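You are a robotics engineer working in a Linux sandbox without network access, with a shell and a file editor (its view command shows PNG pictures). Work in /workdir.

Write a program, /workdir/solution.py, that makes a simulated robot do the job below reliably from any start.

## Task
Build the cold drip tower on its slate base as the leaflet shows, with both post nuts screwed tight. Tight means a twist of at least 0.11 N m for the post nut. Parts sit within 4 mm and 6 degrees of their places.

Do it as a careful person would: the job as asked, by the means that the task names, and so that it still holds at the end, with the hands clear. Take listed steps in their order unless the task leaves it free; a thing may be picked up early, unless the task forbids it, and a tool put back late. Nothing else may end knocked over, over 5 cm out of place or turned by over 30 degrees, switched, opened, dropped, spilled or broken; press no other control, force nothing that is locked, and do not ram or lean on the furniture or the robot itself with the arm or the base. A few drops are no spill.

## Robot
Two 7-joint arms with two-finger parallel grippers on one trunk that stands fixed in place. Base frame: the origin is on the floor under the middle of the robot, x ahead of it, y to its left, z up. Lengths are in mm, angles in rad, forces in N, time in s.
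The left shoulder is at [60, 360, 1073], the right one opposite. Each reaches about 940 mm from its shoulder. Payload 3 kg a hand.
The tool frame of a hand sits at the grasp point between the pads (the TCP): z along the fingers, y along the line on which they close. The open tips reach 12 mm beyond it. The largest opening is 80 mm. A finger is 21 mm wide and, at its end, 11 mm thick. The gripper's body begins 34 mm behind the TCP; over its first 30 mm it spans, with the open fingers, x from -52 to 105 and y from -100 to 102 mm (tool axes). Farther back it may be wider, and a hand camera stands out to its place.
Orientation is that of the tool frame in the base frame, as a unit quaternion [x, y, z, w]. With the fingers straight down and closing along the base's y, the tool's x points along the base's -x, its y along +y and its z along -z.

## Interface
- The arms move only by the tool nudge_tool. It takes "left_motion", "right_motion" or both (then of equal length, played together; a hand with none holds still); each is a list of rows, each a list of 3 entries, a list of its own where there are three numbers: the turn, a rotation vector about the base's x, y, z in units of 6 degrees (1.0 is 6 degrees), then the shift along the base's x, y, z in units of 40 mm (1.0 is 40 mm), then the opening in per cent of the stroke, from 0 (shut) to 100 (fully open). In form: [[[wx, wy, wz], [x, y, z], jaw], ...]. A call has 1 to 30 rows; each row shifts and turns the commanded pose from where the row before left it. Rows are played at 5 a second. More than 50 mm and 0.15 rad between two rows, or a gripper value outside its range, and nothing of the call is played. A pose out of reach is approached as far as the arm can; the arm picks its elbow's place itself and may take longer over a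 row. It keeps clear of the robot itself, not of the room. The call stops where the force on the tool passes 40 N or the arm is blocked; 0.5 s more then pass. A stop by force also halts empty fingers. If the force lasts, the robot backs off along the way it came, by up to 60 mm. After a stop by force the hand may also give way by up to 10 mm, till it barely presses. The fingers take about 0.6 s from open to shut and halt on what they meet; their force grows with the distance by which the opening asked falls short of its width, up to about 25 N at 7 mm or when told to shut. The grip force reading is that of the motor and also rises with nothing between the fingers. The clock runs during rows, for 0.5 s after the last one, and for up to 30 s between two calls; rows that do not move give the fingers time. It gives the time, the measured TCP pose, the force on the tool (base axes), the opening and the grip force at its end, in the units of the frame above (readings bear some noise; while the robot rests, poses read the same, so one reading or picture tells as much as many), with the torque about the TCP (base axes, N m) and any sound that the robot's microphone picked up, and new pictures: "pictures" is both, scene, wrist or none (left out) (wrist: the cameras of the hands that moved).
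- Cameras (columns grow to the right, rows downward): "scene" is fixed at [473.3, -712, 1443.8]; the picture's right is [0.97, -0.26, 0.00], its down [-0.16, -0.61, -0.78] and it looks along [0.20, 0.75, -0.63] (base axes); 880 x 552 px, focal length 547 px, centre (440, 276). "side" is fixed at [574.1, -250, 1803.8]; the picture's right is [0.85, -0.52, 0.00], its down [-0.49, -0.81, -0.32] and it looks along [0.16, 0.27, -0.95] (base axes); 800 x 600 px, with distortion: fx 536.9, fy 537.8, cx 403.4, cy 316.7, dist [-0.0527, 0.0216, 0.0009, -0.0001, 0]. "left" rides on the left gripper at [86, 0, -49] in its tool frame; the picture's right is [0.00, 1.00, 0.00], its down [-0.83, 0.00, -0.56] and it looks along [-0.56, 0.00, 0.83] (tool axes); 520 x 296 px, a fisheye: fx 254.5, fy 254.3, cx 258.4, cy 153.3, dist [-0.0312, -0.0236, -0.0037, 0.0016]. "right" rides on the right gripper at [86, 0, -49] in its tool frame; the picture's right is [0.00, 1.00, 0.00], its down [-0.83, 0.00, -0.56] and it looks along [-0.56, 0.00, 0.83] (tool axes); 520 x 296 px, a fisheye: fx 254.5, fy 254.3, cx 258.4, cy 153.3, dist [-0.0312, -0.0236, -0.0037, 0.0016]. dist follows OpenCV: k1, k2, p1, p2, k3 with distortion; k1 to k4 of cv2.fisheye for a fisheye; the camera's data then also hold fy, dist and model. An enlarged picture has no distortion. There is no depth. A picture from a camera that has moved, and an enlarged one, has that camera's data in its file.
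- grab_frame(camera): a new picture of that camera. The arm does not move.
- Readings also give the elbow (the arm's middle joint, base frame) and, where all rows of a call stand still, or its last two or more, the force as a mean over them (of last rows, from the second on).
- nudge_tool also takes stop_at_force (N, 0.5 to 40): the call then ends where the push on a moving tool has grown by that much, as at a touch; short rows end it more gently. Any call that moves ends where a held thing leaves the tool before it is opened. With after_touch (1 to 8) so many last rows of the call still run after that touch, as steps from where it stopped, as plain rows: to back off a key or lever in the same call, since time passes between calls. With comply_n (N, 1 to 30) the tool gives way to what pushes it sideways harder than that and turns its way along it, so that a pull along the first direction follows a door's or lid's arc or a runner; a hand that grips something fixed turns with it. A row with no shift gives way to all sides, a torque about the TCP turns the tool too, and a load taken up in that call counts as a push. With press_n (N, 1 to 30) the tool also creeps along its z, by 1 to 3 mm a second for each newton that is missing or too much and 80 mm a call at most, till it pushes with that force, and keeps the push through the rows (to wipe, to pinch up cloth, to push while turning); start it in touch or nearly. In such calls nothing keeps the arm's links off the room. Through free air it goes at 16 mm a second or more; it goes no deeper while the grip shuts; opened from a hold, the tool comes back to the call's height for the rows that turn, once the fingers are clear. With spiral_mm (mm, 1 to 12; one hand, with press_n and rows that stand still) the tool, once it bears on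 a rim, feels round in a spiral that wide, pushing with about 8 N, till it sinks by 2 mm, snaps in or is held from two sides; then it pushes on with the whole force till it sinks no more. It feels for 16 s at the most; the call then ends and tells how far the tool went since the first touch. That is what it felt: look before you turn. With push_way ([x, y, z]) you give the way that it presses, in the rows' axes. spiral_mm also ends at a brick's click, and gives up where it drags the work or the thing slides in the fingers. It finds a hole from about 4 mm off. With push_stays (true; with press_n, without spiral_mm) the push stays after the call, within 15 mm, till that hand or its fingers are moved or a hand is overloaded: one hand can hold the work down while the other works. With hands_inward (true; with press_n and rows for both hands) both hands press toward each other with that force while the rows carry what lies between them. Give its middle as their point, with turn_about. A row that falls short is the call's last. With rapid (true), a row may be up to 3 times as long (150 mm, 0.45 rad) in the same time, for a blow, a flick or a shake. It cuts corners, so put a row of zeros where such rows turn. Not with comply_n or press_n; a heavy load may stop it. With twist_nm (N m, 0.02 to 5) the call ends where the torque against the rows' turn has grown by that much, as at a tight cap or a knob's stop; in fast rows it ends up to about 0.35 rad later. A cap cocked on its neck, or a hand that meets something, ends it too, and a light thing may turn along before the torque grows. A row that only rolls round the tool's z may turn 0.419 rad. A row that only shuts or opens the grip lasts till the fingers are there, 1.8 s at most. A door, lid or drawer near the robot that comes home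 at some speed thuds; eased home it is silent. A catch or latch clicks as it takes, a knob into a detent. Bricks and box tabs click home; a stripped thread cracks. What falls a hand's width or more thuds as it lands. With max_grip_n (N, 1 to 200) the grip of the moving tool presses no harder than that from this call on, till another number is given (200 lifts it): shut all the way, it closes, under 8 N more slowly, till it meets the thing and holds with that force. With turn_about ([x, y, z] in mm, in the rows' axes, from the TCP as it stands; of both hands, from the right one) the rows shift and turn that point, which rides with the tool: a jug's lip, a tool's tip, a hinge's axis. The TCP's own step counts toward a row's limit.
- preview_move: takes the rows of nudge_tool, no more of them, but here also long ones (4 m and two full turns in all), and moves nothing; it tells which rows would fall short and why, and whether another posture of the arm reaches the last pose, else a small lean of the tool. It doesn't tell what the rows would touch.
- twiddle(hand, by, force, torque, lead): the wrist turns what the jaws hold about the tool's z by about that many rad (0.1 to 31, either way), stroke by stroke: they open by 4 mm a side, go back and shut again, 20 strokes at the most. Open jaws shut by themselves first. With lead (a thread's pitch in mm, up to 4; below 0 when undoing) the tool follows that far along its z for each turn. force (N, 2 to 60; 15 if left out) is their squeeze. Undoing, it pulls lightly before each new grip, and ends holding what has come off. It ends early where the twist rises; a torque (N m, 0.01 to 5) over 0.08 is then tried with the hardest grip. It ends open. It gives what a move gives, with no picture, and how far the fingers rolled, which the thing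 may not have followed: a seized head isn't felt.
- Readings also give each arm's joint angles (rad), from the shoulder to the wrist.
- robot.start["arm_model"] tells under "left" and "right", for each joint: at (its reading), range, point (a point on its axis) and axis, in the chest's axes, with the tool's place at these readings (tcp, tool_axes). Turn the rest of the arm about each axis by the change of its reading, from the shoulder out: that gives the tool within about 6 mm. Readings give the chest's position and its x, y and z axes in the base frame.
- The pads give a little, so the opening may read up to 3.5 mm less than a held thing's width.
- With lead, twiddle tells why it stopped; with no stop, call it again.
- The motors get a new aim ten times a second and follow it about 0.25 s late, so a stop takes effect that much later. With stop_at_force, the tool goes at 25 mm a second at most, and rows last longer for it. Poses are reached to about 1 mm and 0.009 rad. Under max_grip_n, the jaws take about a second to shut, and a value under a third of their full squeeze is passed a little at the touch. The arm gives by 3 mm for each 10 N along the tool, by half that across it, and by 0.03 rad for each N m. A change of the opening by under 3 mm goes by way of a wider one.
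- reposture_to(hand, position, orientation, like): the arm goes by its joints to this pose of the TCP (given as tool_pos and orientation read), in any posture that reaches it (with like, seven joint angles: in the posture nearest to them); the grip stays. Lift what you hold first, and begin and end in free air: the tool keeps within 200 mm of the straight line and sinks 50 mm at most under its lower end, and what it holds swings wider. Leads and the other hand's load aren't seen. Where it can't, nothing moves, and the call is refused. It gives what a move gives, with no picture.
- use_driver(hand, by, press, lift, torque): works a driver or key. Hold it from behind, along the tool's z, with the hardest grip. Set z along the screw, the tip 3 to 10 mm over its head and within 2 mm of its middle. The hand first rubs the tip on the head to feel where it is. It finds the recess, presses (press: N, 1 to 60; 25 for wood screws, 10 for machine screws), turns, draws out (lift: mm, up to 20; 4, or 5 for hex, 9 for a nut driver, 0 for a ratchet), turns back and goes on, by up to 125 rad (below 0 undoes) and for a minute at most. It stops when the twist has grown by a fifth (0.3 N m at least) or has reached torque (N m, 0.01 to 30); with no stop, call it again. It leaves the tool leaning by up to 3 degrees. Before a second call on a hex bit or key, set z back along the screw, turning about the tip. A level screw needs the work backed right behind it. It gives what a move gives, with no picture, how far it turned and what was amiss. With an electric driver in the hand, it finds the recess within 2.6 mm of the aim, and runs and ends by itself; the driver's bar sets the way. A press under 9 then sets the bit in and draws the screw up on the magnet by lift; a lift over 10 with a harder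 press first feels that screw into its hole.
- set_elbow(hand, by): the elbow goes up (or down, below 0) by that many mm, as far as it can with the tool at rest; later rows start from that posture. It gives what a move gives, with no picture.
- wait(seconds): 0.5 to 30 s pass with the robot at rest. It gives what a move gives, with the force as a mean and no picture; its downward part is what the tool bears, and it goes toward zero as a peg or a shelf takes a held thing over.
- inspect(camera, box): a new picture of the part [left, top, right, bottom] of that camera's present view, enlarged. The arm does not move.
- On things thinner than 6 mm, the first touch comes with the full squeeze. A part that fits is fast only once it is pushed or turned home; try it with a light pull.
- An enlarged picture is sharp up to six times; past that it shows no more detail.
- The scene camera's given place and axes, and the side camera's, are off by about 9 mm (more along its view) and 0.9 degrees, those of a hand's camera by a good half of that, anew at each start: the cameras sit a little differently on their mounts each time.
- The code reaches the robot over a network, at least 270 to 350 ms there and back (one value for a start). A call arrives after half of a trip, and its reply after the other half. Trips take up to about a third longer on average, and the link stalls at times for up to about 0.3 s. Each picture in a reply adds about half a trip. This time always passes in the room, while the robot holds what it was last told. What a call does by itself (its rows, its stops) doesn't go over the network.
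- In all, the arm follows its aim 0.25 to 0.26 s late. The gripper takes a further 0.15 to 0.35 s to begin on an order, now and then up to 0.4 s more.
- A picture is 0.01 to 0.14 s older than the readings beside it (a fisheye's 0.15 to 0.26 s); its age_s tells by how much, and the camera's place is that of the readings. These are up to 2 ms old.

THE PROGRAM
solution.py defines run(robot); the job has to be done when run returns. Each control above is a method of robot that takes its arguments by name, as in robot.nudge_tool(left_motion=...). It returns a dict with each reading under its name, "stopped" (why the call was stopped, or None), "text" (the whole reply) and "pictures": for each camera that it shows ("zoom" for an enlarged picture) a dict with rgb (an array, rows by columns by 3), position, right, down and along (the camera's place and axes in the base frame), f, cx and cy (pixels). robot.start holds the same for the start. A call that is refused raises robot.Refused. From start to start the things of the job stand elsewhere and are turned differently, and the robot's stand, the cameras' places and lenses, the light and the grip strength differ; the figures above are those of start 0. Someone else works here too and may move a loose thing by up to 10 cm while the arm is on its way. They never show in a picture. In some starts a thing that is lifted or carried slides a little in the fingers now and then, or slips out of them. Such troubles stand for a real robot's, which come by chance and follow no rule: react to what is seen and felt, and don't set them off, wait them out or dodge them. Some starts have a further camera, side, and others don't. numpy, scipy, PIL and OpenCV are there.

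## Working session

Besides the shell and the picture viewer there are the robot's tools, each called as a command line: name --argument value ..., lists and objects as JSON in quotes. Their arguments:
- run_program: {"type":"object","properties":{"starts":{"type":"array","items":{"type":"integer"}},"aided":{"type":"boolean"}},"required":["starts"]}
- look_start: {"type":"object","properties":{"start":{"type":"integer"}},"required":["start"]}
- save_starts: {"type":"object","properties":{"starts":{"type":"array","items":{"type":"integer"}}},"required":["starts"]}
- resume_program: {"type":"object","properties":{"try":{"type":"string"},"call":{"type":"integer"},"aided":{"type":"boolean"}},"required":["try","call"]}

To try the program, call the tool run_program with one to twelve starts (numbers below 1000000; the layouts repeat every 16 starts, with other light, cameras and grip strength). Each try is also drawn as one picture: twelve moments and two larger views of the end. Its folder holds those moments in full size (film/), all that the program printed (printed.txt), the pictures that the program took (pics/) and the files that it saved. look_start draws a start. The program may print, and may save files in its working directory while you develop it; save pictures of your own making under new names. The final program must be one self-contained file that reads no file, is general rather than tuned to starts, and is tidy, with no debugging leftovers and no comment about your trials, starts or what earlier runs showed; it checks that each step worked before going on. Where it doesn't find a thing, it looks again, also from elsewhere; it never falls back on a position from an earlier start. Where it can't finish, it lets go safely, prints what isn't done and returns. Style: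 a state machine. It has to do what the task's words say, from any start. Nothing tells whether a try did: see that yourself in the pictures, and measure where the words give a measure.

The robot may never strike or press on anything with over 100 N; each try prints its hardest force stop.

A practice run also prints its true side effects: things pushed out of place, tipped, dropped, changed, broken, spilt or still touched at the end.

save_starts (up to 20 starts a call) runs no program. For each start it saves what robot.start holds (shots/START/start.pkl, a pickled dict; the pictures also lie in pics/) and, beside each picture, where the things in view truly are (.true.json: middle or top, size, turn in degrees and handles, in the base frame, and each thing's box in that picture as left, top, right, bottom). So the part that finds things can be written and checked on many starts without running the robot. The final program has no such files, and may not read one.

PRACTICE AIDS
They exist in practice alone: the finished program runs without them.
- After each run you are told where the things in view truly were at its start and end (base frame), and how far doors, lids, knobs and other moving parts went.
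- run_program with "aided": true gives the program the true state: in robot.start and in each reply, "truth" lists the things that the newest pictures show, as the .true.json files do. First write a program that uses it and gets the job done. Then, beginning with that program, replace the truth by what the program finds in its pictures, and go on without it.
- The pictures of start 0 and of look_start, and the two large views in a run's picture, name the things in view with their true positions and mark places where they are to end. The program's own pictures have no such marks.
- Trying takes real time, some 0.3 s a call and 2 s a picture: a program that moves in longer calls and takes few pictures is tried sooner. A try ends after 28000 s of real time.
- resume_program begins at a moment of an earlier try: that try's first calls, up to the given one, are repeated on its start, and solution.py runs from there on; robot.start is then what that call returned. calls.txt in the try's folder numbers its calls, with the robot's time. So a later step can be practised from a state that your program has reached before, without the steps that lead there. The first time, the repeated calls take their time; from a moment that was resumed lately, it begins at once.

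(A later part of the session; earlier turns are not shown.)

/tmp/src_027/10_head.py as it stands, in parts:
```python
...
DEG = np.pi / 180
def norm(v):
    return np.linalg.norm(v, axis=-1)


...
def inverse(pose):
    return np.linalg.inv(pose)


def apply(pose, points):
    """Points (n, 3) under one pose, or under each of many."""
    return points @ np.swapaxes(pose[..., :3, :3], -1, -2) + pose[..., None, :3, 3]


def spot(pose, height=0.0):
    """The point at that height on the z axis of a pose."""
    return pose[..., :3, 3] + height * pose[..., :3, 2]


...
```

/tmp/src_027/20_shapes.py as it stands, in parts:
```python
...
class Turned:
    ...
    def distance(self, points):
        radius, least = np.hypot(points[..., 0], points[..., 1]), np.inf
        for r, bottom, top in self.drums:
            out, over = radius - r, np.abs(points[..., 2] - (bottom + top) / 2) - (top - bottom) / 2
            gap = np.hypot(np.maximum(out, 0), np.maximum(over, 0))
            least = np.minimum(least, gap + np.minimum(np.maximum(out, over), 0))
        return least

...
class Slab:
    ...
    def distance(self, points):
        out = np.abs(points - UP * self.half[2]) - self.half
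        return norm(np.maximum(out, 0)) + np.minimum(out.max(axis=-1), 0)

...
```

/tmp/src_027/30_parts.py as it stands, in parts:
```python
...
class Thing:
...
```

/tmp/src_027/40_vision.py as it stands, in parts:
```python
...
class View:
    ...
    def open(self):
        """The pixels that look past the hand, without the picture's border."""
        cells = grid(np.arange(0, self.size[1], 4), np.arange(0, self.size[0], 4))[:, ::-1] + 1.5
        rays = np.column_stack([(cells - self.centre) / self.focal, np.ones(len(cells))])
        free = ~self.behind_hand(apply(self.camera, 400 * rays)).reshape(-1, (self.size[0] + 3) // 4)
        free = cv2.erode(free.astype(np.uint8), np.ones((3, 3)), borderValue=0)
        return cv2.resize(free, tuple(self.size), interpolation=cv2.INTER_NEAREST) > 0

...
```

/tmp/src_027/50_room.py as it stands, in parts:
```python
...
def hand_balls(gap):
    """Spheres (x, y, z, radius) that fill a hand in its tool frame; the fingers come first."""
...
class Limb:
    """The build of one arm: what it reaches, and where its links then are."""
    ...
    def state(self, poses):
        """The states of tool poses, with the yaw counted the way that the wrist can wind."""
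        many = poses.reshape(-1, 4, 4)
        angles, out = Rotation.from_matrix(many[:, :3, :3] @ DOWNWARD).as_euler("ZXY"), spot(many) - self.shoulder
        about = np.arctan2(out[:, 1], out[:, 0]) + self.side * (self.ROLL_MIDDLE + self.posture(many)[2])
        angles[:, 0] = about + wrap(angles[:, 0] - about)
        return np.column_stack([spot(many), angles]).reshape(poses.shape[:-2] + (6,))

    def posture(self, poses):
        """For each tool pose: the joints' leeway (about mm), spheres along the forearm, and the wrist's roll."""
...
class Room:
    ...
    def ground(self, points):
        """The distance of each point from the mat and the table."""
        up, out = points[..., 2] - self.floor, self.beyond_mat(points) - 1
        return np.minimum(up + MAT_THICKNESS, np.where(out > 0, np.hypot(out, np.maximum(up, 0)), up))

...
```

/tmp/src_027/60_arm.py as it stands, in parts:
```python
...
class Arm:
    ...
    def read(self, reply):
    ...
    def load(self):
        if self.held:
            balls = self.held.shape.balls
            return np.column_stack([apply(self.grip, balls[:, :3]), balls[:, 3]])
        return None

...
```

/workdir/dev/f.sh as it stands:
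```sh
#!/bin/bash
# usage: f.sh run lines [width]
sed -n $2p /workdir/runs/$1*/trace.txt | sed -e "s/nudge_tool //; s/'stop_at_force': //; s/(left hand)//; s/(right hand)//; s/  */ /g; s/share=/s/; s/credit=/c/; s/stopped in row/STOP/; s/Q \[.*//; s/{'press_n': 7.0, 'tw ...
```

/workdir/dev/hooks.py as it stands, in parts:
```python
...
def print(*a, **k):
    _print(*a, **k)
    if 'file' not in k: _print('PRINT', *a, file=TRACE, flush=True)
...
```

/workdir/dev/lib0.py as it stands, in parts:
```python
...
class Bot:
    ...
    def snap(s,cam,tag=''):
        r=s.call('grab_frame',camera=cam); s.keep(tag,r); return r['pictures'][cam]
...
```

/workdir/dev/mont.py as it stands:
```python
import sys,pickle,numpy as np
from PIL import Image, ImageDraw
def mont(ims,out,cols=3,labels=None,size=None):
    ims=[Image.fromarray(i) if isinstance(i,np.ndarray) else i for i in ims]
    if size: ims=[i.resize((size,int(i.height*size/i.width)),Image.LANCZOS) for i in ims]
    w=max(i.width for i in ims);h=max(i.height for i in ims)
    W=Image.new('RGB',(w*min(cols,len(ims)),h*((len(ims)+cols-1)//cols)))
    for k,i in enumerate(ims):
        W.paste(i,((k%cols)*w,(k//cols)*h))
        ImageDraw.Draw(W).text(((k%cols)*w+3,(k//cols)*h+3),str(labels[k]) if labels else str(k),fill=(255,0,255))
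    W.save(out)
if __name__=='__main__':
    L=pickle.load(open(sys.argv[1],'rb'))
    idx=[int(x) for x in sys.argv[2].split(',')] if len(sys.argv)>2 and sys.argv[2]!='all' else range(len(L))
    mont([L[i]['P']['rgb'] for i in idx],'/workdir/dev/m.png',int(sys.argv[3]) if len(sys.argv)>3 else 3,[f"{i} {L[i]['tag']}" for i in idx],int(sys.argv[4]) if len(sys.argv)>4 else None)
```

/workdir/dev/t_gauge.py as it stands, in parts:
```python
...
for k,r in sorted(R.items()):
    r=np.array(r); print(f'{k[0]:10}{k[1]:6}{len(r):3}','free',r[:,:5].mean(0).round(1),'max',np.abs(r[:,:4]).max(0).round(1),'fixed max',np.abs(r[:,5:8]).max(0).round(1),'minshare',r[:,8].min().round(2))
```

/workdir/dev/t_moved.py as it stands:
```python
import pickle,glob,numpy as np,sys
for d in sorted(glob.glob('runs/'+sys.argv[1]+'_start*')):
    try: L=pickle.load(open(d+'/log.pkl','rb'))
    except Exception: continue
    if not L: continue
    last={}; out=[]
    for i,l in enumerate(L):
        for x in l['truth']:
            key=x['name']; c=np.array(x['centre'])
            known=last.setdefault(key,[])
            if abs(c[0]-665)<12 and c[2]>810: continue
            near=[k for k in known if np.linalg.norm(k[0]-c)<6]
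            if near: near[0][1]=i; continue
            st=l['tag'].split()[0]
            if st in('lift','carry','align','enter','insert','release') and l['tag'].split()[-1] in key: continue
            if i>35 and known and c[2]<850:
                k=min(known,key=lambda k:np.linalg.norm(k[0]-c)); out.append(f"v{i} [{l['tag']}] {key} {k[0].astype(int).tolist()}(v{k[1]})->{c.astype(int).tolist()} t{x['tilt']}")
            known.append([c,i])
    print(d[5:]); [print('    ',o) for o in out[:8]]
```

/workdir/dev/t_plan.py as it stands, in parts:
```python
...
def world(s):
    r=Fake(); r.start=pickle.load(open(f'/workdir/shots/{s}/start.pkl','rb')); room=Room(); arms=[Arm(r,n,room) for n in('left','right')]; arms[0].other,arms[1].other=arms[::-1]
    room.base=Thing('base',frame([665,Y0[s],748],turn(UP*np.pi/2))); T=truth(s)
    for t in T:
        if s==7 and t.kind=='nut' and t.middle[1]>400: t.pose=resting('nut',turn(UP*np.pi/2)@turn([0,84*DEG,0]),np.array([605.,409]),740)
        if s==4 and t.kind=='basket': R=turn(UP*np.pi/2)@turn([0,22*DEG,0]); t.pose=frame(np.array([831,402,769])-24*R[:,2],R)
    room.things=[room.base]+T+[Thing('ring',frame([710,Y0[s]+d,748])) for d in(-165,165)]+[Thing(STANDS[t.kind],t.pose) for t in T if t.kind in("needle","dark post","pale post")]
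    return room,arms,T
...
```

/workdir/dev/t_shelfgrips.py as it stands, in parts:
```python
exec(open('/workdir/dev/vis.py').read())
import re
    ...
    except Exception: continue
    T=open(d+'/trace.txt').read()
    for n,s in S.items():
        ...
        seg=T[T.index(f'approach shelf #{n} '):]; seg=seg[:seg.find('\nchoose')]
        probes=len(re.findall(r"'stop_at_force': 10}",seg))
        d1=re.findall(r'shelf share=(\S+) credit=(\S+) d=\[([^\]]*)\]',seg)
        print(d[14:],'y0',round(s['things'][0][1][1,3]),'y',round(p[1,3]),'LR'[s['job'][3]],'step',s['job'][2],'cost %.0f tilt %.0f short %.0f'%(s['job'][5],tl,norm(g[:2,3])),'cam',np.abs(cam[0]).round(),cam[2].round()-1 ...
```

View /workdir/dev/m.png

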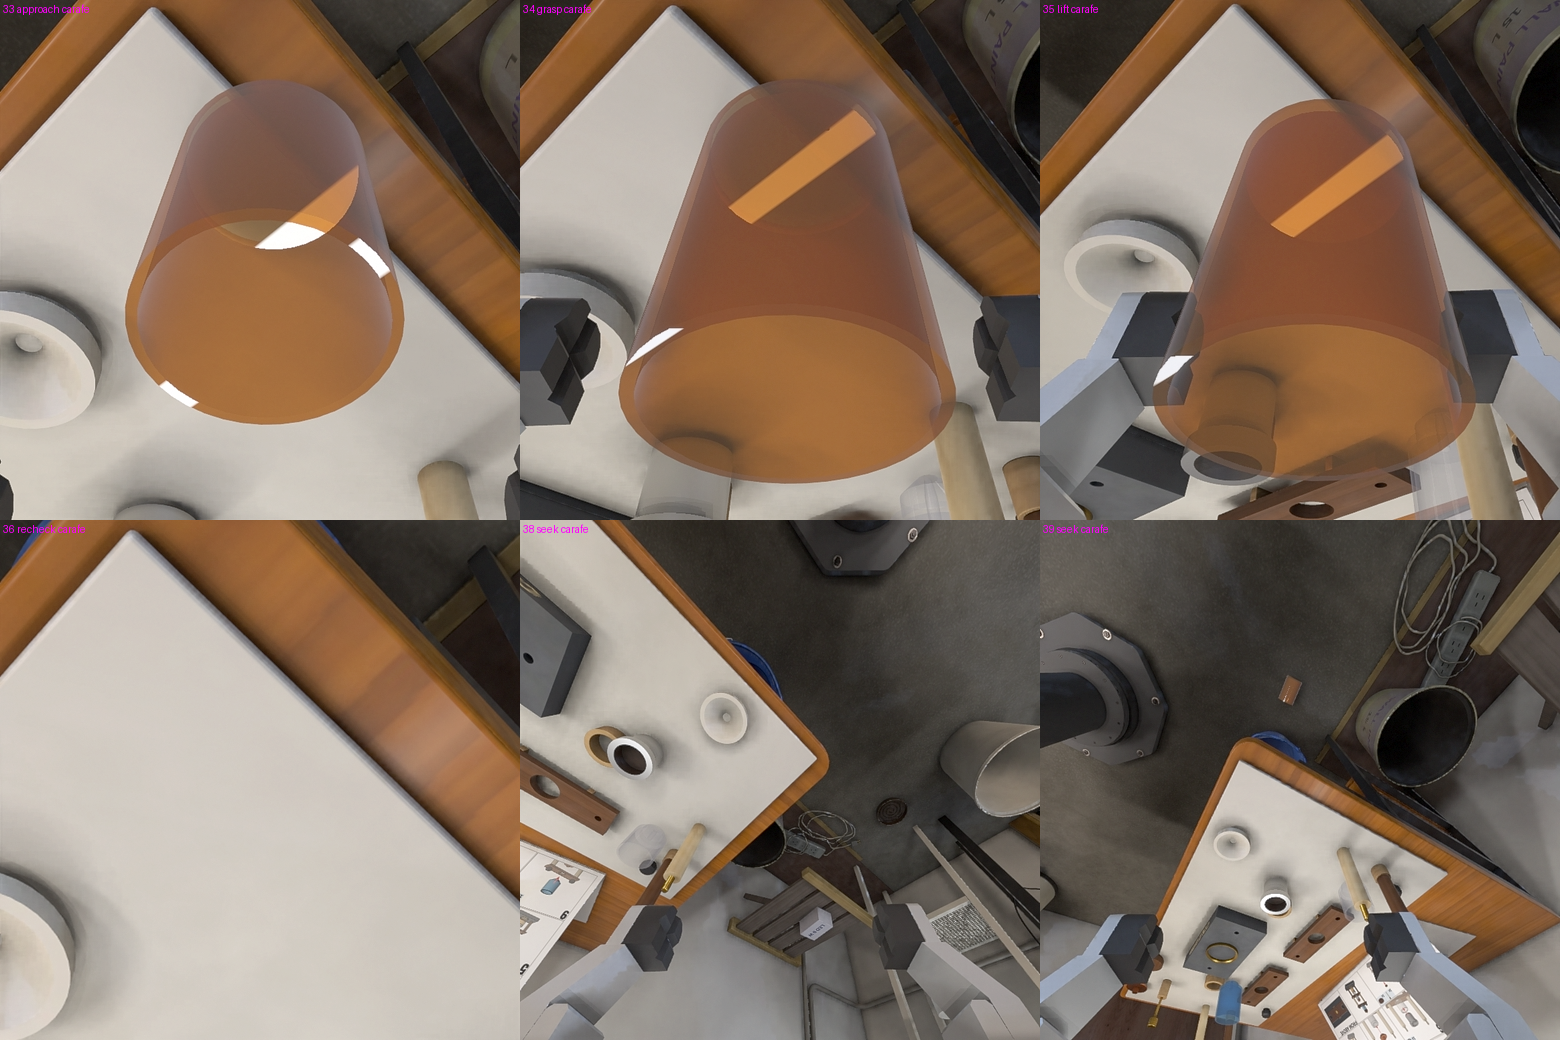

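```bash
cd /workdir; bash dev/f.sh 027_start77 516,545 220; echo; bash dev/f.sh 027_start71 522,575 220; python3 dev/t_moved.py 027
```

```text
 #517 {} p=[559.2, -200.5, 838.3] F=[0.2, 0.1, -0.2] M=[-0.01, 0.0, 0.0] gap=77.8 
 #518 {} p=[563.9, -195.0, 815.0] F=[-0.3, 0.2, 0.4] M=[0.03, -0.02, -0.04] gap=77.8 
 v130 lid s0.98 c0.93 d=[ 0.6 -0.3 -0.1] at=[ 597.5 -219.5 748.2] lean=[0. 0.]
 #521 {} p=[570.7, -199.9, 808.1] F=[-0.1, -0.2, 0.4] M=[-0.02, 0.02, 0.01] gap=77.8 
 #522 {6} p=[594.0, -216.0, 773.6] F=[-0.1, 0.3, 0.4] M=[0.02, -0.01, 0.0] gap=77.8 
grasp lid #522 t=1318.8 cpu=178
 v131 lid s0.98 c0.90 d=[-0.1 0.5 0.4] at=[ 597.4 -219. 748.6] lean=[ 0. -0.]
 #524 {6} p=[595.5, -216.7, 773.4] F=[-0.4, -0.6, -0.4] M=[0.01, 0.03, -0.04] gap=77.8 STOP 2 : FORCE | 
PRINT grasp: the hand met something at the lid
recover lid #524 t=1320.9 cpu=179
 TRUTH [('ank lid', [598, -219, 757], -92, 0)]
withdraw lid #525 t=1320.9 cpu=179
 #526 {} p=[595.5, -216.7, 773.4] F=[0.3, 0.1, 0.2] M=[0.02, -0.01, 0.02] gap=77.8 
 #527 {15} p=[572.8, -201.1, 803.4] F=[-0.1, 0.4, -0.4] M=[0.0, -0.05, 0.01] gap=77.8 
recheck lid #527 t=1325.2 cpu=179
 v132 lid s0.92 c0.84 d=[-0.4 -0.2 -0.4] at=[ 597. -219.2 748.2] lean=[ 0.1 -0. ]
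 examine lid [ 597.4 -219. 757.6] v133 -> [ 597. -219.2 757.2] 0 0.92 0.84
choose lid #531 t=1336.4 cpu=180
approach lid #531 t=1336.4 cpu=181 right cost=15 step=14 from=[ 597. -219.2 757.2] tilt=-6
 v134 lid s0.93 c0.85 d=[ 0.2 -0. -0.2] at=[ 597.2 -219.2 748.1] lean=[ 0.1 -0. ]
 #535 {6} p=[599.9, -208.8, 773.1] F=[-0.2, 0.3, -0.2] M=[-0.04, -0.02, -0.02] gap=77.8 
grasp lid #535 t=1348.0 cpu=182
 v135 lid s0.85 c0.72 d=[-0.1 -0.1 0.3] at=[ 597.1 -219.3 748.4] lean=[ 0.1 -0.1]
 #537 {6} p=[601.0, -213.1, 770.7] F=[-1.2, -0.4, 0.4] M=[0.02, 0.0, 0.03] gap=77.8 
lift lid #538 t=1352.4 cpu=182
 #539 {15} p=[601.6, -211.8, 805.7] F=[0.0, 0.5, -0.5] M=[-0.02, 0.0, -0.01] gap=56.6 
 v136 lid s0.92 c0.71 d=[-0.1 0.1 0.2] at=[ 598.1 -217.7 783.2] lean=[ 0. -0.1]
carry lid #540 t=1354.6 cpu=182
align lid #542 t=1365.8 cpu=183
 v137 lid s0.93 c0.79 d=[ 0.2 -0.1 0.1] at=[ 661.9 -37.8 1129. ] lean=[-0.1 0.1]

 TRUTH [('r shelf', [664, 10, 1029], -90, 0), ('le post', [665, -64, 977], -118, 0), ('preader', [665, 11, 970], -31, 0), ('ost nut', [665, -64, 1044], 151, 0)]
 v132 nut s0.87 c0.82 d=[-0.3 0.7 -0.8] at=[ 664.8 -63. 1033.1] lean=[-0.2 -0.1]
 v132 nut s0.77 c0.73 d=[-0.3 0.1 0. ] at=[ 664.7 -63.6 1033.9] lean=[0. 0.]
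choose nut #514 t=1304.4 cpu=203
approach tank #514 t=1304.4 cpu=203 left cost=5 step=13 from=[562.7 -87.9 792.9] tilt=0
 v133 tank s0.19 c0.04 d=[7. 4.9 0. ] at=[569.7 -83.1 747.9] lean=[0. 0.]
PRINT approach: the tank is not where it was
recover tank #518 t=1319.5 cpu=204
 TRUTH []
withdraw tank #519 t=1319.5 cpu=204
 #521 {15} p=[563.3, -86.0, 924.1] F=[-0.4, -1.0, 0.4] M=[0.02, -0.03, -0.02] gap=79.5 
recheck tank #521 t=1324.2 cpu=204
 v134 tank s0.17 c0.06 d=[ 2.2 -3.5 5.8] at=[564.9 -91.4 753.7] lean=[0.2 2.3]
 examine tank [562.7 -87.9 792.9] v135 -> [565. -89.6 798.7] 2 0.17 0.06
seek tank #527 t=1343.8 cpu=205
 search tank up=True n=3452 v[136, 137] 1s [([579, -179, 793], 0, 0.22), ([590, -156, 793], 0, 0.19), ([595, -190, 793], 0, 0.17)]
 search tank up=False n=3452 v[136, 137] 6s [([577, -165, 777], 89, 0.66), ([576, -165, 777], 89, 0.65), ([573, -146, 778], 89, 0.5), ([579, -166, 776], 87, 0.35)]
 examine tank [ 576.7 -165.4 777.3] v139 -> [ 576.9 -165.7 777.4] 90 0.81 0.76
 examine tank [ 573.4 -146. 777.4] v139 -> [ 572.6 -142.1 777.4] 90 0.54 0.45
choose #535 t=1369.4 cpu=215
approach tank #535 t=1369.4 cpu=220 right cost=19 step=13 from=[ 576.9 -165.7 777.4] tilt=-47
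 v140 tank s0.67 c0.64 d=[ 0.4 -0.2 -0. ] at=[ 585.1 -210.2 777.3] lean=[-10.1 56.4]
 #539 {6} p=[560.4, -130.3, 787.0] F=[-1.1, 0.0, 0.6] M=[-0.03, 0.04, -0.01] gap=78.4 STOP 12 : FORCE
PRINT approach: the hand met something over the tank
recover tank #539 t=1387.2 cpu=220
 TRUTH [('er tank', [577, -166, 777], -170, 90)]
withdraw tank #540 t=1387.2 cpu=220
 #542 {15} p=[541.1, -108.9, 814.8] F=[-0.2, 0.8, -0.6] M=[-0.02, -0.02, -0.02] gap=78.4 
recheck tank #542 t=1391.2 cpu=220
 v141 tank s0.81 c0.75 d=[-0.4 0.2 -0.1] at=[ 584.7 -210. 777.2] lean=[-10.1 56.4]
 examine tank [ 577.2 -165.9 777.4] v142 -> [ 576.8 -165.7 777.3] 90 0.81 0.75
choose tank #546 t=1402.4 cpu=222
approach tank #546 t=1402.4 cpu=232 right cost=24 step=13 from=[ 576.8 -165.7 777.3] tilt=-38
 v143 tank s0.80 c0.67 d=[ 0. -0.3 0.2] at=[ 584.7 -210.4 777.5] lean=[-10. 56.4]
 #552 {6} p=[563.3, -131.2, 786.5] F=[0.6, -0.8, 0.7] M=[0.02, -0.03, 0.04] gap=78.4 
grasp tank #552 t=1435.2 cpu=233
 v144 tank s0.77 c0.62 d=[ 0.1 0.1 -0. ] at=[ 584.8 -210.2 777.4] lean=[-10. 56.4]
 #554 {6} p=[567.1, -130.8, 784.1] F=[0.8, -0.2, 0.7] M=[-0.01, -0.01, 0.0] gap=78.4 
lift tank #555 t=1439.5 cpu=233
 #556 {15} p=[567.0, -131.8, 829.7] F=[-1.2, 0.3, -0.8] M=[0.05, -0.03, 0.01] gap=57.3 
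 v145 tank s0.77 c0.60 d=[-0.2 0.1 -1.2] at=[ 584.8 -211.5 822.1] lean=[-9.9 56.4]
carry tank #557 t=1442.2 cpu=234
align tank #559 t=1453.0 cpu=234
 v146 tank s0.89 c0.74 d=[ 0. -0. -0.] at=[ 665. 7.8 1057.2] lean=[-0.3 -0.1]
 v146 shelf s0.65 c0.23 d=[ 0. -0.5 0. ] at=[ 664.4 9.7 1023.9] lean=[0. 0.]
 #561 {5} p=[656.0, 12.9, 1127.7] F=[-0.1, 0.6, -0.8] M=[-0.01, 0.05, -0.01] gap=57.3 
 v147 tank s0.90 c0.75 d=[-0. -0. 0.] at=[ 663.1 9.4 1046. ] lean=[ 0.2 -0. ]
 v147 shelf s0.66 c0.29 d=[-0.1 1.5 0. ] at=[ 664.3 11.3 1023.9] lean=[0. 0.]
 #563 {5} p=[656.2, 13.7, 1118.2] F=[-0.4, -0.1, -1.9] M=[-0.01, -0.01, -0.01] gap=57.3 
enter tank #563 t=1458.9 cpu=235 short=22.79 tool=[153.8 0.1 61.7]
 #564 {3.5} p=[656.9, 13.6, 1107.7] F=[-0.7, 0.5, -0.3] M=[0.0, 0.0, 0.02] gap=57.3 
insert tank #564 t=1461.1 cpu=235 short=12.29 tool=[153.8 0.1 61.7]
 #565 {3.5} p=[656.2, 14.4, 1095.5] F=[0.2, -0.8, 0.3] M=[0.0, -0.01, 0.0] gap=57.3 STOP 11 : FORCE
release tank #565 t=1464.2 cpu=235 short=0.12 tool=[153.9 0.1 62. ]
027_start64
027_start65
     v86 [verify basket] coffee basket [908, 322, 772](v82)->[637, 381, 772] t0
     v116 [grasp nut] post nut [619, -264, 758](v115)->[703, -252, 758] t0
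027_start66
     v38 [verify glass] brew glass [910, -87, 783](v34)->[709, 124, 783] t0
027_start68
027_start69
     v130 [approach tank] blue water tank [742, -249, 793](v129)->[695, -324, 777] t90
     v140 [recheck tank] blue water tank [695, -324, 777](v138)->[653, -289, 786] t46
     v149 [recheck tank] blue water tank [653, -289, 786](v147)->[645, -325, 777] t90
027_start70
     v36 [recheck carafe] amber carafe [582, 282, 787](v34)->[596, 373, 29] t90
027_start71
     v40 [verify basket] coffee basket [903, 116, 772](v36)->[596, 190, 772] t0
     v101 [verify spreader] copper spreader [912, -285, 759](v97)->[676, -271, 759] t0
     v133 [approach tank] blue water tank [563, -88, 793](v132)->[577, -166, 777] t90
027_start72
     v38 [verify shelf] tower shelf [825, -15, 763](v33)->[576, 180, 753] t0
027_start73
027_start77
     v38 [verify nut] post nut [885, 125, 758](v38)->[655, 220, 758] t0
027_start78
     v36 [verify glass] brew glass [914, 63, 783](v32)->[709, -155, 783] t0
     v97 [verify spreader] copper spreader [908, -248, 759](v93)->[656, -330, 759] t0
     v164 [survey] pale post [745, -315, 819](v81)->[333, -14, 11] t90
     v164 [survey] pale post [333, -14, 11](v164)->[-414, -941, 11] t90
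     v164 [survey] tower shelf [825, -115, 763](v105)->[219, -135, 43] t26
027_start79
     v87 [verify basket] coffee basket [885, 220, 772](v83)->[634, 241, 772] t0
     v99 [verify spreader] copper spreader [911, -332, 759](v95)->[637, 240, 759] t0
```

```bash
cd /workdir; cat > dev/t_touch.py <<'EOF'
exec(open('/workdir/dev/t_plan.py').read().split("if __name__")[0])
for run,n in [a.split(':') for a in sys.argv[1:]]:
    S=pickle.load(open(f'/workdir/runs/{run}/snap.pkl','rb'))[int(n)]
    room,arms,_=world(int(run.split('start')[1])%16); room.things=[Thing(k,p) for k,p in S['things']]; room.base=room.things[0]
    i,tg,st,ai,pk,c=S['job']; a=arms[ai]; aim=S['arms'][ai][1]; gap=S['arms'][ai][2]; t=room.things[i]
    g=inverse(t.pose)@pk
    print(run,n,t.kind,'state',a.limb.state(aim)[:3],a.limb.state(aim)[3:]/DEG,'pick',spot(pk),'in thing',spot(g),g[:3,2])
    B=hand_balls(gap); C=np.vstack([apply(aim,B[:,:3]),a.limb.posture(aim[None])[1][0]]); R=np.concatenate([B[:,3],Limb.LINK_RADII]); loc=apply(inverse(aim),C)
    out=[(float((o.distance(C)-R).min()),o.kind,loc[(o.distance(C)-R).argmin()].round().tolist()) for o in room.things]+[(float((room.ground(C)-R).min()),'ground',loc[(room.ground(C)-R).argmin()].round().tolist())]
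    for o in sorted(out)[:5]: print('    %.1f'%o[0],o[1:])
EOF
python3 dev/t_touch.py 027_start77:525 027_start71:540; bash dev/f.sh 027_start77 513,516 200;  bash dev/f.sh 027_start69 518,590 200
```

```text
027_start77 525 lid state [ 595.34 -217.99  776.24] [145.98   0.05  41.93] pick [ 597.39 -219.04  773.03] in thing [ 0.   -0.   24.44] [-0.37 -0.55 -0.74]
    9.4 ('lid', [-4.0, -45.0, 6.0])
    14.6 ('ground', [-4.0, -45.0, 6.0])
    17.3 ('needle stand', [4.0, 45.0, 6.0])
    17.7 ('base', [0.0, -53.0, -83.0])
    23.9 ('dark post', [0.0, -84.0, -57.0])
027_start71 540 tank state [ 563.02 -127.65  788.89] [100.35 -30.56  37.87] pick [ 566.67 -130.57  784.26] in thing [-6.78  4.24 81.66] [ 0.67 -0.42 -0.62]
    5.8 ('ground', [-4.0, 45.0, 6.0])
    9.7 ('tank', [-4.0, -45.0, 5.0])
    20.8 ('shelf', [0.0, -84.0, -57.0])
    31.9 ('dark post', [0.0, -84.0, -57.0])
    35.3 ('base', [-4.0, -45.0, 5.0])
 v129 tank s0.87 c0.80 d=[-0.7 -0.1 0. ] at=[ 663.6 -40.6 1014.3] lean=[0. 0.]
choose tank #516 t=1301.8 cpu=177
approach lid #516 t=1301.8 cpu=178 right cost=15 step=14 from=[ 596.9 -219.3 757.3] tilt=-42
 #517 {} p=[559.2, -200.5, 838.3] F=[0.2, 0.1, -0.2] M=[-0.01, 0.0, 0.0] gap=77.8 
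approach tank #513 t=1288.0 cpu=171 right cost=6 step=13 from=[ 741.2 -249.4 793.4] tilt=-22
 v130 tank s0.20 c0.06 d=[-5.3 -4.2 -0. ] at=[ 735.9 -253.6 748.4] lean=[-0. 0.]
PRINT approach: the tank is not where it was
recover tank #515 t=1294.8 cpu=171
 TRUTH []
withdraw tank #516 t=1294.8 cpu=171
 #518 {15} p=[743.9, -286.9, 920.8] F=[0.0, -0.5, 0.7] M=[0.02, 0.0, 0.01] gap=77.8 
recheck tank #518 t=1299.9 cpu=171
 v131 tank s0.15 c0.03 d=[-5.5 -0.4 -1.9] at=[ 735.7 -249.8 746.5] lean=[-1.3 -2. ]
 examine tank [ 741.2 -249.4 793.4] v132 -> [ 734.7 -251.3 791.4] 2 0.15 0.03
seek tank #522 t=1308.1 cpu=172
 search tank up=True n=4410 v[133, 134] 1s [([699, -315, 793], 0, 0.31), ([686, -331, 793], 1, 0.27), ([692, -295, 793], 0, 0.21)]
 examine tank [ 698.7 -314.7 793.3] v136 -> [ 699.2 -314.8 787. ] 0 0.2 0.18
 search tank up=False n=49 v[135, 136] 6s [([694, -325, 778], 89, 0.69), ([693, -324, 777], 89, 0.31), ([707, -305, 777], 90, 0.28), ([694, -323, 778], 89, 0.25)]
 examine tank [ 704.8 -307.8 777.7] v136 -> [ 704.7 -307.8 777.7] 90 0.54 0.47
choose #530 t=1327.3 cpu=182
approach tank #530 t=1327.3 cpu=189 right cost=22 step=None from=[ 693.8 -324.6 777.7] tilt=-21
 v137 tank s0.73 c0.69 d=[ 0.4 0. -0. ] at=[ 669.6 -362.3 777.7] lean=[31.4 48. ]
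 #534 {6} p=[713.1, -294.6, 782.1] F=[-0.1, -1.2, 0.6] M=[0.0, 0.03, 0.0] gap=77.8 
grasp tank #534 t=1354.9 cpu=190
 v138 tank s0.75 c0.70 d=[0.1 0.3 0.1] at=[ 669.7 -362. 777.8] lean=[31.3 48. ]
 #536 {6} p=[714.1, -295.5, 777.5] F=[0.6, -0.5, -0.6] M=[-0.04, -0.01, 0.02] gap=77.8 
lift tank #537 t=1359.4 cpu=190
 #538 {15} p=[713.8, -295.3, 820.8] F=[0.3, 0.3, -1.6] M=[0.05, -0.04, -0.01] gap=57.7 
 v139 tank s0.78 c0.72 d=[-0.1 -0.2 0.1] at=[ 669.2 -362.2 821.9] lean=[31.8 47.7]
carry tank #539 t=1362.2 cpu=190
 #540 {} p=[713.1, -295.4, 911.5] F=[-0.2, 0.6, 0.2] M=[-0.01, -0.01, 0.0] gap=0.0 STOP 8 : the held thing left the tool; the commanded pose is now the measured one
PRINT carry: the right hand has lost what it held
recover tank #540 t=1365.4 cpu=191
 TRUTH []
withdraw tank #541 t=1365.4 cpu=191
 #543 {15} p=[727.6, -291.3, 949.0] F=[0.6, -0.2, 0.4] M=[-0.02, -0.02, 0.0] gap=77.8 
recheck tank #543 t=1370.3 cpu=191
 v140 tank s0.15 c0.06 d=[-4.1 -2.4 -0.7] at=[ 665.6 -364.3 777.1] lean=[31.2 48.1]
 examine tank [ 694.3 -324.3 777.7] v141 -> [ 690.1 -326.6 776.7] 90 0.15 0.06
seek tank #547 t=1378.5 cpu=192
 search tank up=True n=4257 v[142, 143] 1s [([654, -300, 793], 0, 0.21), ([642, -270, 793], 0, 0.2), ([656, -246, 793], 0, 0.18)]
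 search tank up=False n=4257 v[142, 143] 7s [([653, -288, 787], 43, 0.6), ([652, -288, 787], 43, 0.6), ([653, -289, 787], 43, 0.58), ([652, -288, 786], 43, 0.58)]
 examine tank [ 652.8 -288.4 787.1] v145 -> [ 652.7 -289. 786.4] 46 0.78 0.74
 examine tank [ 651. -274.8 800.4] v145 -> [ 651. -274.8 800.4] 134 0.52 0.42
choose #555 t=1405.5 cpu=202
approach tank #555 t=1405.5 cpu=203 right cost=12 step=13 from=[ 652.7 -289. 786.4] tilt=-38
 v146 tank s0.83 c0.62 d=[0.4 0.1 0.1] at=[ 656.8 -320.9 755.1] lean=[-4.8 40.7]
 #559 {6} p=[647.7, -258.9, 814.6] F=[-0.4, 0.8, 0.3] M=[-0.02, -0.05, 0.01] gap=77.8 
grasp tank #559 t=1420.1 cpu=203
 v147 tank s0.66 c0.52 d=[-0.3 0.2 -0.1] at=[ 656.6 -320.7 755. ] lean=[-4.7 40.7]
 #561 {6} p=[650.4, -263.0, 810.9] F=[0.0, 0.0, -0.1] M=[0.01, -0.01, 0.03] gap=77.8 
lift tank #562 t=1424.7 cpu=204
 #563 {15} p=[650.6, -262.8, 855.9] F=[-0.2, 0.4, -1.0] M=[0.07, 0.0, -0.02] gap=57.1 
 v148 tank s0.74 c0.63 d=[ 0. -0.2 0. ] at=[ 657.1 -321. 800. ] lean=[-4.9 40.8]
carry tank #564 t=1427.5 cpu=204
 #565 {} p=[648.4, -262.5, 971.5] F=[-0.3, -0.4, 1.6] M=[0.08, 0.02, 0.03] gap=0.1 STOP 8 : the held thing left the tool; the commanded pose is now the measured one
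PRINT carry: the right hand has lost what it held
recover tank #565 t=1431.2 cpu=205
 TRUTH []
withdraw tank #566 t=1431.2 cpu=205
 #568 {15} p=[632.8, -241.5, 1001.2] F=[0.3, -0.4, -0.2] M=[-0.02, 0.02, 0.01] gap=78.3 
recheck tank #568 t=1436.4 cpu=205
 v149 tank s0.19 c0.14 d=[0.2 6.8 5.1] at=[ 656.7 -313.9 760.1] lean=[-4.9 39.5]
 examine tank [ 652.8 -288.7 786.4] v150 -> [ 652.8 -282.8 792.4] 44 0.19 0.14
seek tank #572 t=1445.2 cpu=206
 search tank up=True n=4419 v[151, 152] 1s [([623, -348, 793], 0, 0.24), ([651, -352, 793], 0, 0.2), ([655, -310, 793], 0, 0.19)]
 search tank up=False n=4419 v[151, 152] 8s [([644, -325, 777], 89, 0.64), ([644, -325, 777], 89, 0.61), ([631, -340, 776], 89, 0.5), ([631, -340, 777], 89, 0.5)]
 examine tank [ 644.5 -325.3 776.9] v154 -> [ 644.6 -325.5 777.7] 90 0.76 0.68
 examine tank [ 631.2 -340.4 777.8] v154 -> [ 631.2 -340.4 777.8] 90 0.53 0.45
choose #580 t=1472.3 cpu=217
approach tank #580 t=1472.3 cpu=218 right cost=9 step=13 from=[ 644.6 -325.5 777.7] tilt=-59
 #582 {} p=[592.0, -394.8, 807.1] F=[-0.1, -0.1, 0.2] M=[0.0, -0.01, -0.02] gap=78.3 
 v155 tank s0.73 c0.66 d=[ 0.1 0. -0.1] at=[ 674.8 -292.1 777.5] lean=[-38.4 -42.5]
 #584 {} p=[595.4, -388.0, 800.5] F=[0.3, -0.6, 0.2] M=[-0.01, 0.0, -0.02] gap=78.3 
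 #585 {6} p=[617.5, -355.2, 777.8] F=[-0.8, 0.3, -0.5] M=[0.01, -0.01, 0.0] gap=78.3 
grasp tank #585 t=1492.2 cpu=218
 v156 tank s0.68 c0.64 d=[-0.3 -0.1 0.2] at=[ 674.5 -292.2 777.7] lean=[-38.4 -42.5]
```

```bash
cd /workdir; cat > dev/t_grips.py <<'EOF'
exec(open('/workdir/dev/vis.py').read())
import re,collections
R=collections.defaultdict(list)
for d in sorted(glob.glob('/workdir/runs/'+sys.argv[1]+'_start*')):
    try: S=pickle.load(open(d+'/snap.pkl','rb'))
    except Exception: continue
    T=open(d+'/trace.txt').read()
    for n,s in S.items():
        if s['state']!='approach' or s['job'][2] is None: continue
        k,p=s['things'][s['job'][0]]
        g=inverse(p)@s['job'][4]; tl=np.degrees(np.arccos(min(1,-g[2,2])))*np.sign(g[2,0])
        seg=T[T.index(f'approach {k} #{n} '):]; seg=seg[:seg.find('\nchoose')]
        if '\nenter' not in seg: continue
        probes=len(re.findall(r"'stop_at_force': 10}",seg)); hard=len(re.findall(r"'stop_at_force': 11}",seg))
        sh=[float(x) for x in re.findall(k+r' share=(\S+)',seg)]; rel=re.findall(r'release .* short=(\S+)',seg)
        R[k].append((round(tl),round(norm(g[:2,3])),probes,hard,min(sh),rel and float(rel[0]),d[-2:]))
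for k,v in R.items():
    print(k,len(v),'tilts',dict(sorted(collections.Counter(x[0] for x in v).items())),'minshare',sorted(x[4] for x in v)[:4],'short %.1f..%.1f'%(min(x[5] or 0 for x in v),max(x[5] or 0 for x in v)))
    for x in v:
        if x[2] or x[3]: print('     ',x)
EOF
python3 dev/t_grips.py '02[67]'; grep -h "twist_nm': 0.3" runs/027*/trace.txt | sed -E 's/.*gap=[0-9.]+//' | sed -E 's/\(.*hand\)//' | cut -c1-40 | sort | uniq -c
```

```text
carafe 21 tilts {0: 21} minshare [0.34, 0.34, 0.44, 0.53] short -0.1..1.0
dark post 42 tilts {-12: 3, 0: 39} minshare [0.68, 0.69, 0.7, 0.7] short -0.6..1.0
      (0, 0, 1, 0, 0.74, 0.35, '65')
funnel 21 tilts {-6: 1, 0: 20} minshare [0.73, 0.74, 0.74, 0.74] short -0.1..1.2
shelf 42 tilts {-32: 4, -12: 12, -6: 1, 0: 9, 12: 5, 22: 7, 42: 2, 52: 2} minshare [0.0, 0.21, 0.73, 0.75] short -1.1..0.7
      (-32, 5, 13, 0, 0.0, 0.07, '78')
glass 21 tilts {-22: 5, -12: 1, 0: 15} minshare [0.48, 0.67, 0.69, 0.69] short -0.2..1.0
pale post 42 tilts {-75: 1, 0: 41} minshare [0.86, 0.87, 0.87, 0.88] short -0.2..1.0
basket 21 tilts {-12: 3, 0: 18} minshare [0.77, 0.8, 0.8, 0.81] short -0.2..0.8
spreader 21 tilts {-22: 1, -12: 9, 0: 11} minshare [0.85, 0.85, 0.87, 0.87] short -0.5..0.6
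nut 38 tilts {-42: 1, -32: 2, -22: 7, -12: 2, -6: 1, 0: 20, 22: 3, 42: 1, 62: 1} minshare [0.28, 0.37, 0.41, 0.49] short 0.5..3.5
tank 20 tilts {-52: 1, -32: 8, -22: 3, -12: 1, 0: 5, 62: 2} minshare [0.19, 0.64, 0.67, 0.68] short -0.3..2.5
      (-32, 0, 0, 1, 0.67, 0.83, '41')
      (-52, 8, 0, 1, 0.19, 2.55, '53')
      (62, 8, 5, 1, 0.86, -0.09, '53')
lid 18 tilts {-22: 6, -12: 3, 0: 7, 6: 2} minshare [0.74, 0.78, 0.82, 0.82] short -0.6..0.7
needle 18 tilts {-22: 17, 90: 1} minshare [0.18, 0.65, 0.68, 0.69] short -5.3..0.9
      1  stopped in row 10 : TORQUE
      3  stopped in row 11 : TORQUE
      2  stopped in row 7 : TORQUE
     11  stopped in row 8 : TORQUE
      3  stopped in row 9 : TORQUE
```

```bash
cd /workdir; for d in runs/02[67]_start*; do awk -v d=${d#runs/} '/^[a-z_]+ .*#[0-9]+ t=/{st=$1} /share=/{ if (st!="recheck" && st!="review") { match($0,/share=[0-9.]+/); s=substr($0,RSTART+6,RLENGTH-6)+0; if (s<0.58) print d, st, $0 } }' $d/trace.txt; done | grep -v 'start78\|start56\|start41' | grep -v 'align .*post\|enter .*post' | cut -c1-170 | sed -e 's/  */ /g' | awk '{print}' | head -90
```

```text
026_start45 lift v41 carafe share=0.34 credit=0.22 d=[-1.5 2. -5.9] at=[550.4 79. 778. ] lean=[ 1.6 -1.5]
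026_start45 approach v103 spreader share=0.51 credit=0.37 d=[ 2. -2. 0.3] at=[ 691. -293.6 745.9] lean=[0.9 0. ]
026_start45 grasp v104 spreader share=0.57 credit=0.42 d=[ 0.3 -0.1 0.3] at=[ 691.4 -293.7 746.2] lean=[0.9 0. ]
026_start45 grasp v166 needle share=0.54 credit=0.34 d=[ 0.3 -0.2 0.1] at=[ 601.7 -281.1 748.8] lean=[0.6 1.9]
026_start47 align v37 carafe share=0.53 credit=0.38 d=[-2.7 3.2 -3.4] at=[661.8 -37. 793.2] lean=[ 3.4 -3.6]
026_start47 lift v103 nut share=0.42 credit=0.38 d=[-0. 2.2 0.9] at=[646.8 351.9 775.7] lean=[1.3 2.2]
026_start47 lift v103 nut share=0.41 credit=0.37 d=[0. 2.3 0.8] at=[646.8 351.9 775.7] lean=[1.2 2. ]
026_start48 grasp v88 basket share=0.12 credit=0.11 d=[-4.3 4.1 0. ] at=[684.9 369.3 748.5] lean=[0. 0.]
026_start49 approach v121 basket share=0.09 credit=0.01 d=[-1.9 -0.1 -0. ] at=[905.4 322.3 749.3] lean=[-0.1 -0.1]
026_start53 approach v140 tank share=0.21 credit=0.04 d=[-3.9 -2.1 0. ] at=[ 737.5 -250.8 748.3] lean=[-0. 0.]
026_start53 grasp v148 tank share=0.50 credit=0.43 d=[ 0.2 -0.5 0.6] at=[ 590.7 -358.8 778. ] lean=[46.3 33.7]
026_start53 lift v149 tank share=0.48 credit=0.38 d=[ 0.5 -0.2 -0.1] at=[ 590.9 -358.9 822.8] lean=[46.3 33.7]
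026_start53 lift v149 tank share=0.45 credit=0.36 d=[-2.7 1.5 -5.4] at=[ 587.7 -357.1 817.5] lean=[46.5 33.4]
026_start53 align v150 tank share=0.52 credit=0.44 d=[ 0.4 -0. 0.1] at=[ 666. -39.3 1060.8] lean=[-0.3 0.1]
026_start53 align v150 tank share=0.51 credit=0.42 d=[-0.9 0.1 -0.1] at=[ 664.7 -39.2 1060.6] lean=[0.9 0.1]
026_start53 align v150 shelf share=0.30 credit=0.12 d=[-1.4 0. 0. ] at=[ 663.2 -40.1 1024.3] lean=[0. 0.]
026_start53 align v151 tank share=0.54 credit=0.43 d=[-0.3 -0. -0.1] at=[ 664.4 -39.3 1046.3] lean=[ 0.4 -0. ]
026_start53 align v151 tank share=0.55 credit=0.44 d=[-0.3 -0. -0.1] at=[ 664.4 -39.4 1046.3] lean=[ 0.4 -0. ]
026_start53 align v151 shelf share=0.21 credit=0.08 d=[-1.1 0.1 0. ] at=[ 663.5 -40. 1024.3] lean=[0. 0.]
026_start53 insert v152 tank share=0.53 credit=0.42 d=[-0. 0. -0.] at=[ 665.1 -39.6 1018.5] lean=[-0.1 0.1]
026_start53 insert v152 tank share=0.52 credit=0.42 d=[ 0. 0. -0.] at=[ 665.2 -39.6 1018.5] lean=[-0.2 0.1]
026_start53 insert v152 shelf share=0.16 credit=0.05 d=[1.4 0.2 0. ] at=[ 666. -39.9 1024.3] lean=[0. 0.]
026_start53 verify v153 tank share=0.29 credit=0.05 d=[ 1. 1.1 -4. ] at=[ 665.5 -38.9 1010.3] lean=[0.1 0.1]
026_start53 align v196 shelf share=0.26 credit=0.08 d=[-0.1 1.2 0. ] at=[ 664.5 -38.9 1024.3] lean=[0. 0.]
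026_start53 align v197 shelf share=0.28 credit=0.09 d=[1.2 1.7 0. ] at=[ 665.7 -38.4 1024.3] lean=[0. 0.]
026_start53 enter v198 shelf share=0.51 credit=0.16 d=[-0.5 1.1 0. ] at=[ 664.1 -39. 1024.3] lean=[0. 0.]
026_start53 enter v199 shelf share=0.57 credit=0.18 d=[0.8 0.2 0. ] at=[ 665.4 -39.9 1024.3] lean=[0. 0.]
026_start53 enter v200 shelf share=0.41 credit=0.13 d=[0.2 2. 0. ] at=[ 665.3 -37.9 1024.3] lean=[0. 0.]
026_start53 enter v202 shelf share=0.56 credit=0.18 d=[-1.5 0.1 0. ] at=[ 664.2 -38.4 1024.3] lean=[0. 0.]
027_start64 verify v106 nut share=0.49 credit=0.42 d=[-0.1 0.1 0. ] at=[ 664.7 83.3 1042.1] lean=[0. 0.]
027_start65 grasp v116 nut share=0.12 credit=0.04 d=[-3.9 -2.1 0. ] at=[ 614.9 -265. 748.3] lean=[-0. 0.1]
027_start66 lift v72 glass share=0.48 credit=0.47 d=[0.2 1.2 0.8] at=[709.1 125.7 794.3] lean=[-0.2 0. ]
027_start68 lift v41 carafe share=0.34 credit=0.20 d=[-0.2 1. -5.6] at=[554.1 59.9 779. ] lean=[ 1.7 -1.5]
027_start69 lift v53 funnel share=0.22 credit=0.17 d=[ 0.7 -1. -1. ] at=[747.9 196.8 782.6] lean=[-0.4 0.5]
027_start69 lift v53 funnel share=0.36 credit=0.34 d=[ -8.4 10.9 -19.8] at=[738.8 208.7 763.8] lean=[ 6.6 -8.8]
027_start69 approach v130 tank share=0.20 credit=0.06 d=[-5.3 -4.2 -0. ] at=[ 735.9 -253.6 748.4] lean=[-0. 0.]
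027_start71 align v45 carafe share=0.44 credit=0.34 d=[-2.7 2.6 -4.9] at=[663.1 11.7 790.9] lean=[ 4.1 -3.9]
027_start71 lift v117 nut share=0.53 credit=0.50 d=[ 0.6 -1.1 1.4] at=[606.5 397.8 787.8] lean=[-11.8 55.9]
027_start71 lift v117 nut share=0.52 credit=0.49 d=[ 0.7 -1. 1.2] at=[606.6 397.9 787.7] lean=[-11.8 55.9]
027_start71 verify v121 nut share=0.28 credit=0.08 d=[-0.1 -3.6 0. ] at=[ 664.4 81.4 1041.4] lean=[0. 0.]
027_start71 approach v133 tank share=0.19 credit=0.04 d=[7. 4.9 0. ] at=[569.7 -83.1 747.9] lean=[0. 0.]
027_start72 align v129 shelf share=0.57 credit=0.32 d=[-0.1 0.4 0. ] at=[ 664.4 -138.8 1024.1] lean=[0. 0.]
027_start77 align v43 carafe share=0.53 credit=0.39 d=[-2.8 3.3 -2.8] at=[661. -37. 793.1] lean=[ 3. -3.1]
027_start79 approach v113 nut share=0.40 credit=0.38 d=[-0.3 1.3 0.1] at=[648.6 353.5 740.5] lean=[-0. 0.]
027_start79 grasp v114 nut share=0.37 credit=0.36 d=[-0.1 1.1 0.7] at=[648.4 354.6 741.2] lean=[0. 0.2]
```

```bash
cd /workdir; cat dev/show.py | head -30; python3 dev/show.py 027_start79 113,114,115 3 both; cp dev/m.png /tmp/a.png; python3 dev/show.py 027_start71 45,120,121 3 both; cp dev/m.png /tmp/b.png; python3 dev/show.py 027_start69 52,53,54 3 both; cp dev/m.png /tmp/c.png; python3 - <<'EOF'
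import cv2,numpy as np
I=[cv2.imread(f'/tmp/{x}.png') for x in 'abc']
cv2.imwrite('/workdir/dev/m.png',cv2.resize(np.vstack(I),None,fx=.7,fy=.7,interpolation=cv2.INTER_AREA))
EOF
grep -n 'v11[3-6] ' runs/027_start79/trace.txt | cut -c1-150; grep -n 'v12[0-2] ' runs/027_start71/trace.txt | cut -c1-150;  grep -n 'v4[56] ' runs/027_start71/trace.txt | cut -c1-150; bash dev/f.sh 027_start69 100,110
```

```text
exec(open('/workdir/dev/vis.py').read())
# usage: show.py run idx,idx [cols] [raw]
L=pickle.load(open(glob.glob(f'/workdir/runs/{sys.argv[1]}*')[0]+'/log.pkl','rb'))
idx=[int(x) for x in sys.argv[2].split(',')]; ims=[]; lab=[]
for i in idx:
    l=L[i]; v=mkview(l); T=[Thing(k,p) for k,p in l['things']]
    F=[Thing(k,p) for k,p,s in l.get('found',[])]
    O=[t for t in T if not any(t.kind==f.kind and norm(t.middle-f.middle)<15 for f in F)]+F
    mode=sys.argv[4] if len(sys.argv)>4 else ''
    if mode!='raw': ims.append(draw(v,O if mode=='all' else F,O,apart=7)); lab.append(f"{i} {l['tag']}")
    if mode in('raw','both'): ims.append(draw(v,[])); lab.append(f"{i} {l['tag']}")
mont(ims,'/workdir/dev/m.png',int(sys.argv[3]) if len(sys.argv)>3 else 3,lab)
372:    v113 nut share=0.40 credit=0.38 d=[-0.3  1.3  0.1] at=[648.6 353.5 740.5] lean=[-0.  0.]
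375:    v114 nut share=0.37 credit=0.36 d=[-0.1  1.1  0.7] at=[648.4 354.6 741.2] lean=[0.  0.2]
379:    v115 nut share=0.81 credit=0.55 d=[ 0.  -3.4  0.7] at=[648.1 350.7 777.2] lean=[0.  5.9]
382:    v116 nut share=0.93 credit=0.78 d=[ 0.1 -0.  -0. ] at=[ 667.1   32.3 1076.4] lean=[ 0.3 -0.4]
383:    v116 pale post share=0.94 credit=0.62 d=[ 0.4 -0.2  0. ] at=[666.3  34.2 906.4] lean=[0. 0.]
396:    v120 nut share=0.58 credit=0.51 d=[ 0.   0.1 -0. ] at=[ 664.8   86.  1043.8] lean=[-0.4  0.1]
397:    v120 nut share=0.59 credit=0.52 d=[ 0.   0.1 -0. ] at=[ 664.8   86.  1043.8] lean=[-0.4  0.1]
398:    v120 pale post share=0.37 credit=0.22 d=[0.1 0.2 0. ] at=[664.5  85.3 905.9] lean=[0. 0.]
405:    v121 nut share=0.70 credit=0.20 d=[ 0.1 -0.5  0.7] at=[ 664.6   84.4 1042.1] lean=[ 0. -0.]
406:    v121 nut share=0.28 credit=0.08 d=[-0.1 -3.6  0. ] at=[ 664.4   81.4 1041.4] lean=[0. 0.]
409:    v122 nut share=0.78 credit=0.70 d=[ 1.1  3.6 -0.1] at=[ 665.5   84.9 1041.2] lean=[ 0. -0.]
63:    v45 carafe share=0.67 credit=0.55 d=[-0.  0.  0.] at=[665.8   9.1 795.8] lean=[-0.1  0.4]
64:    v45 carafe share=0.44 credit=0.34 d=[-2.7  2.6 -4.9] at=[663.1  11.7 790.9] lean=[ 4.1 -3.9]
72:    v46 carafe share=0.83 credit=0.59 d=[0.1 0.4 0. ] at=[665.   10.6 777.9] lean=[0. 0.]
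73:    v46 carafe share=0.82 credit=0.59 d=[0.1 0.4 0. ] at=[665.1  10.6 777.9] lean=[0. 0.]
 v52 funnel s0.80 c0.76 d=[0. 0.1 0.1] at=[748. 196.8 748.6] lean=[-0.1 0.1]
 #143 {6} p=[748.7, 196.2, 768.3] F=[0.1, 0.8, 0.4] M=[0.01, 0.01, -0.01] gap=77.7 
lift funnel #144 t=425.5 cpu=116
 #145 {15} p=[748.4, 196.7, 803.7] F=[0.3, 0.5, 0.4] M=[-0.03, -0.01, -0.02] gap=55.0 
 v53 funnel s0.22 c0.17 d=[ 0.7 -1. -1. ] at=[747.9 196.8 782.6] lean=[-0.4 0.5]
 v53 funnel s0.36 c0.34 d=[ -8.4 10.9 -19.8] at=[738.8 208.7 763.8] lean=[ 6.6 -8.8]
carry funnel #146 t=427.7 cpu=117
 #147 {} p=[748.4, 196.7, 803.8] F=[0.2, -0.5, -0.3] M=[0.02, -0.02, 0.03] gap=0.0 STOP 1 : the held thing left the tool; the commanded pose is now the measured one
PRINT carry: the left hand has lost what it held
recover funnel #147 t=430.5 cpu=117
 TRUTH []
```

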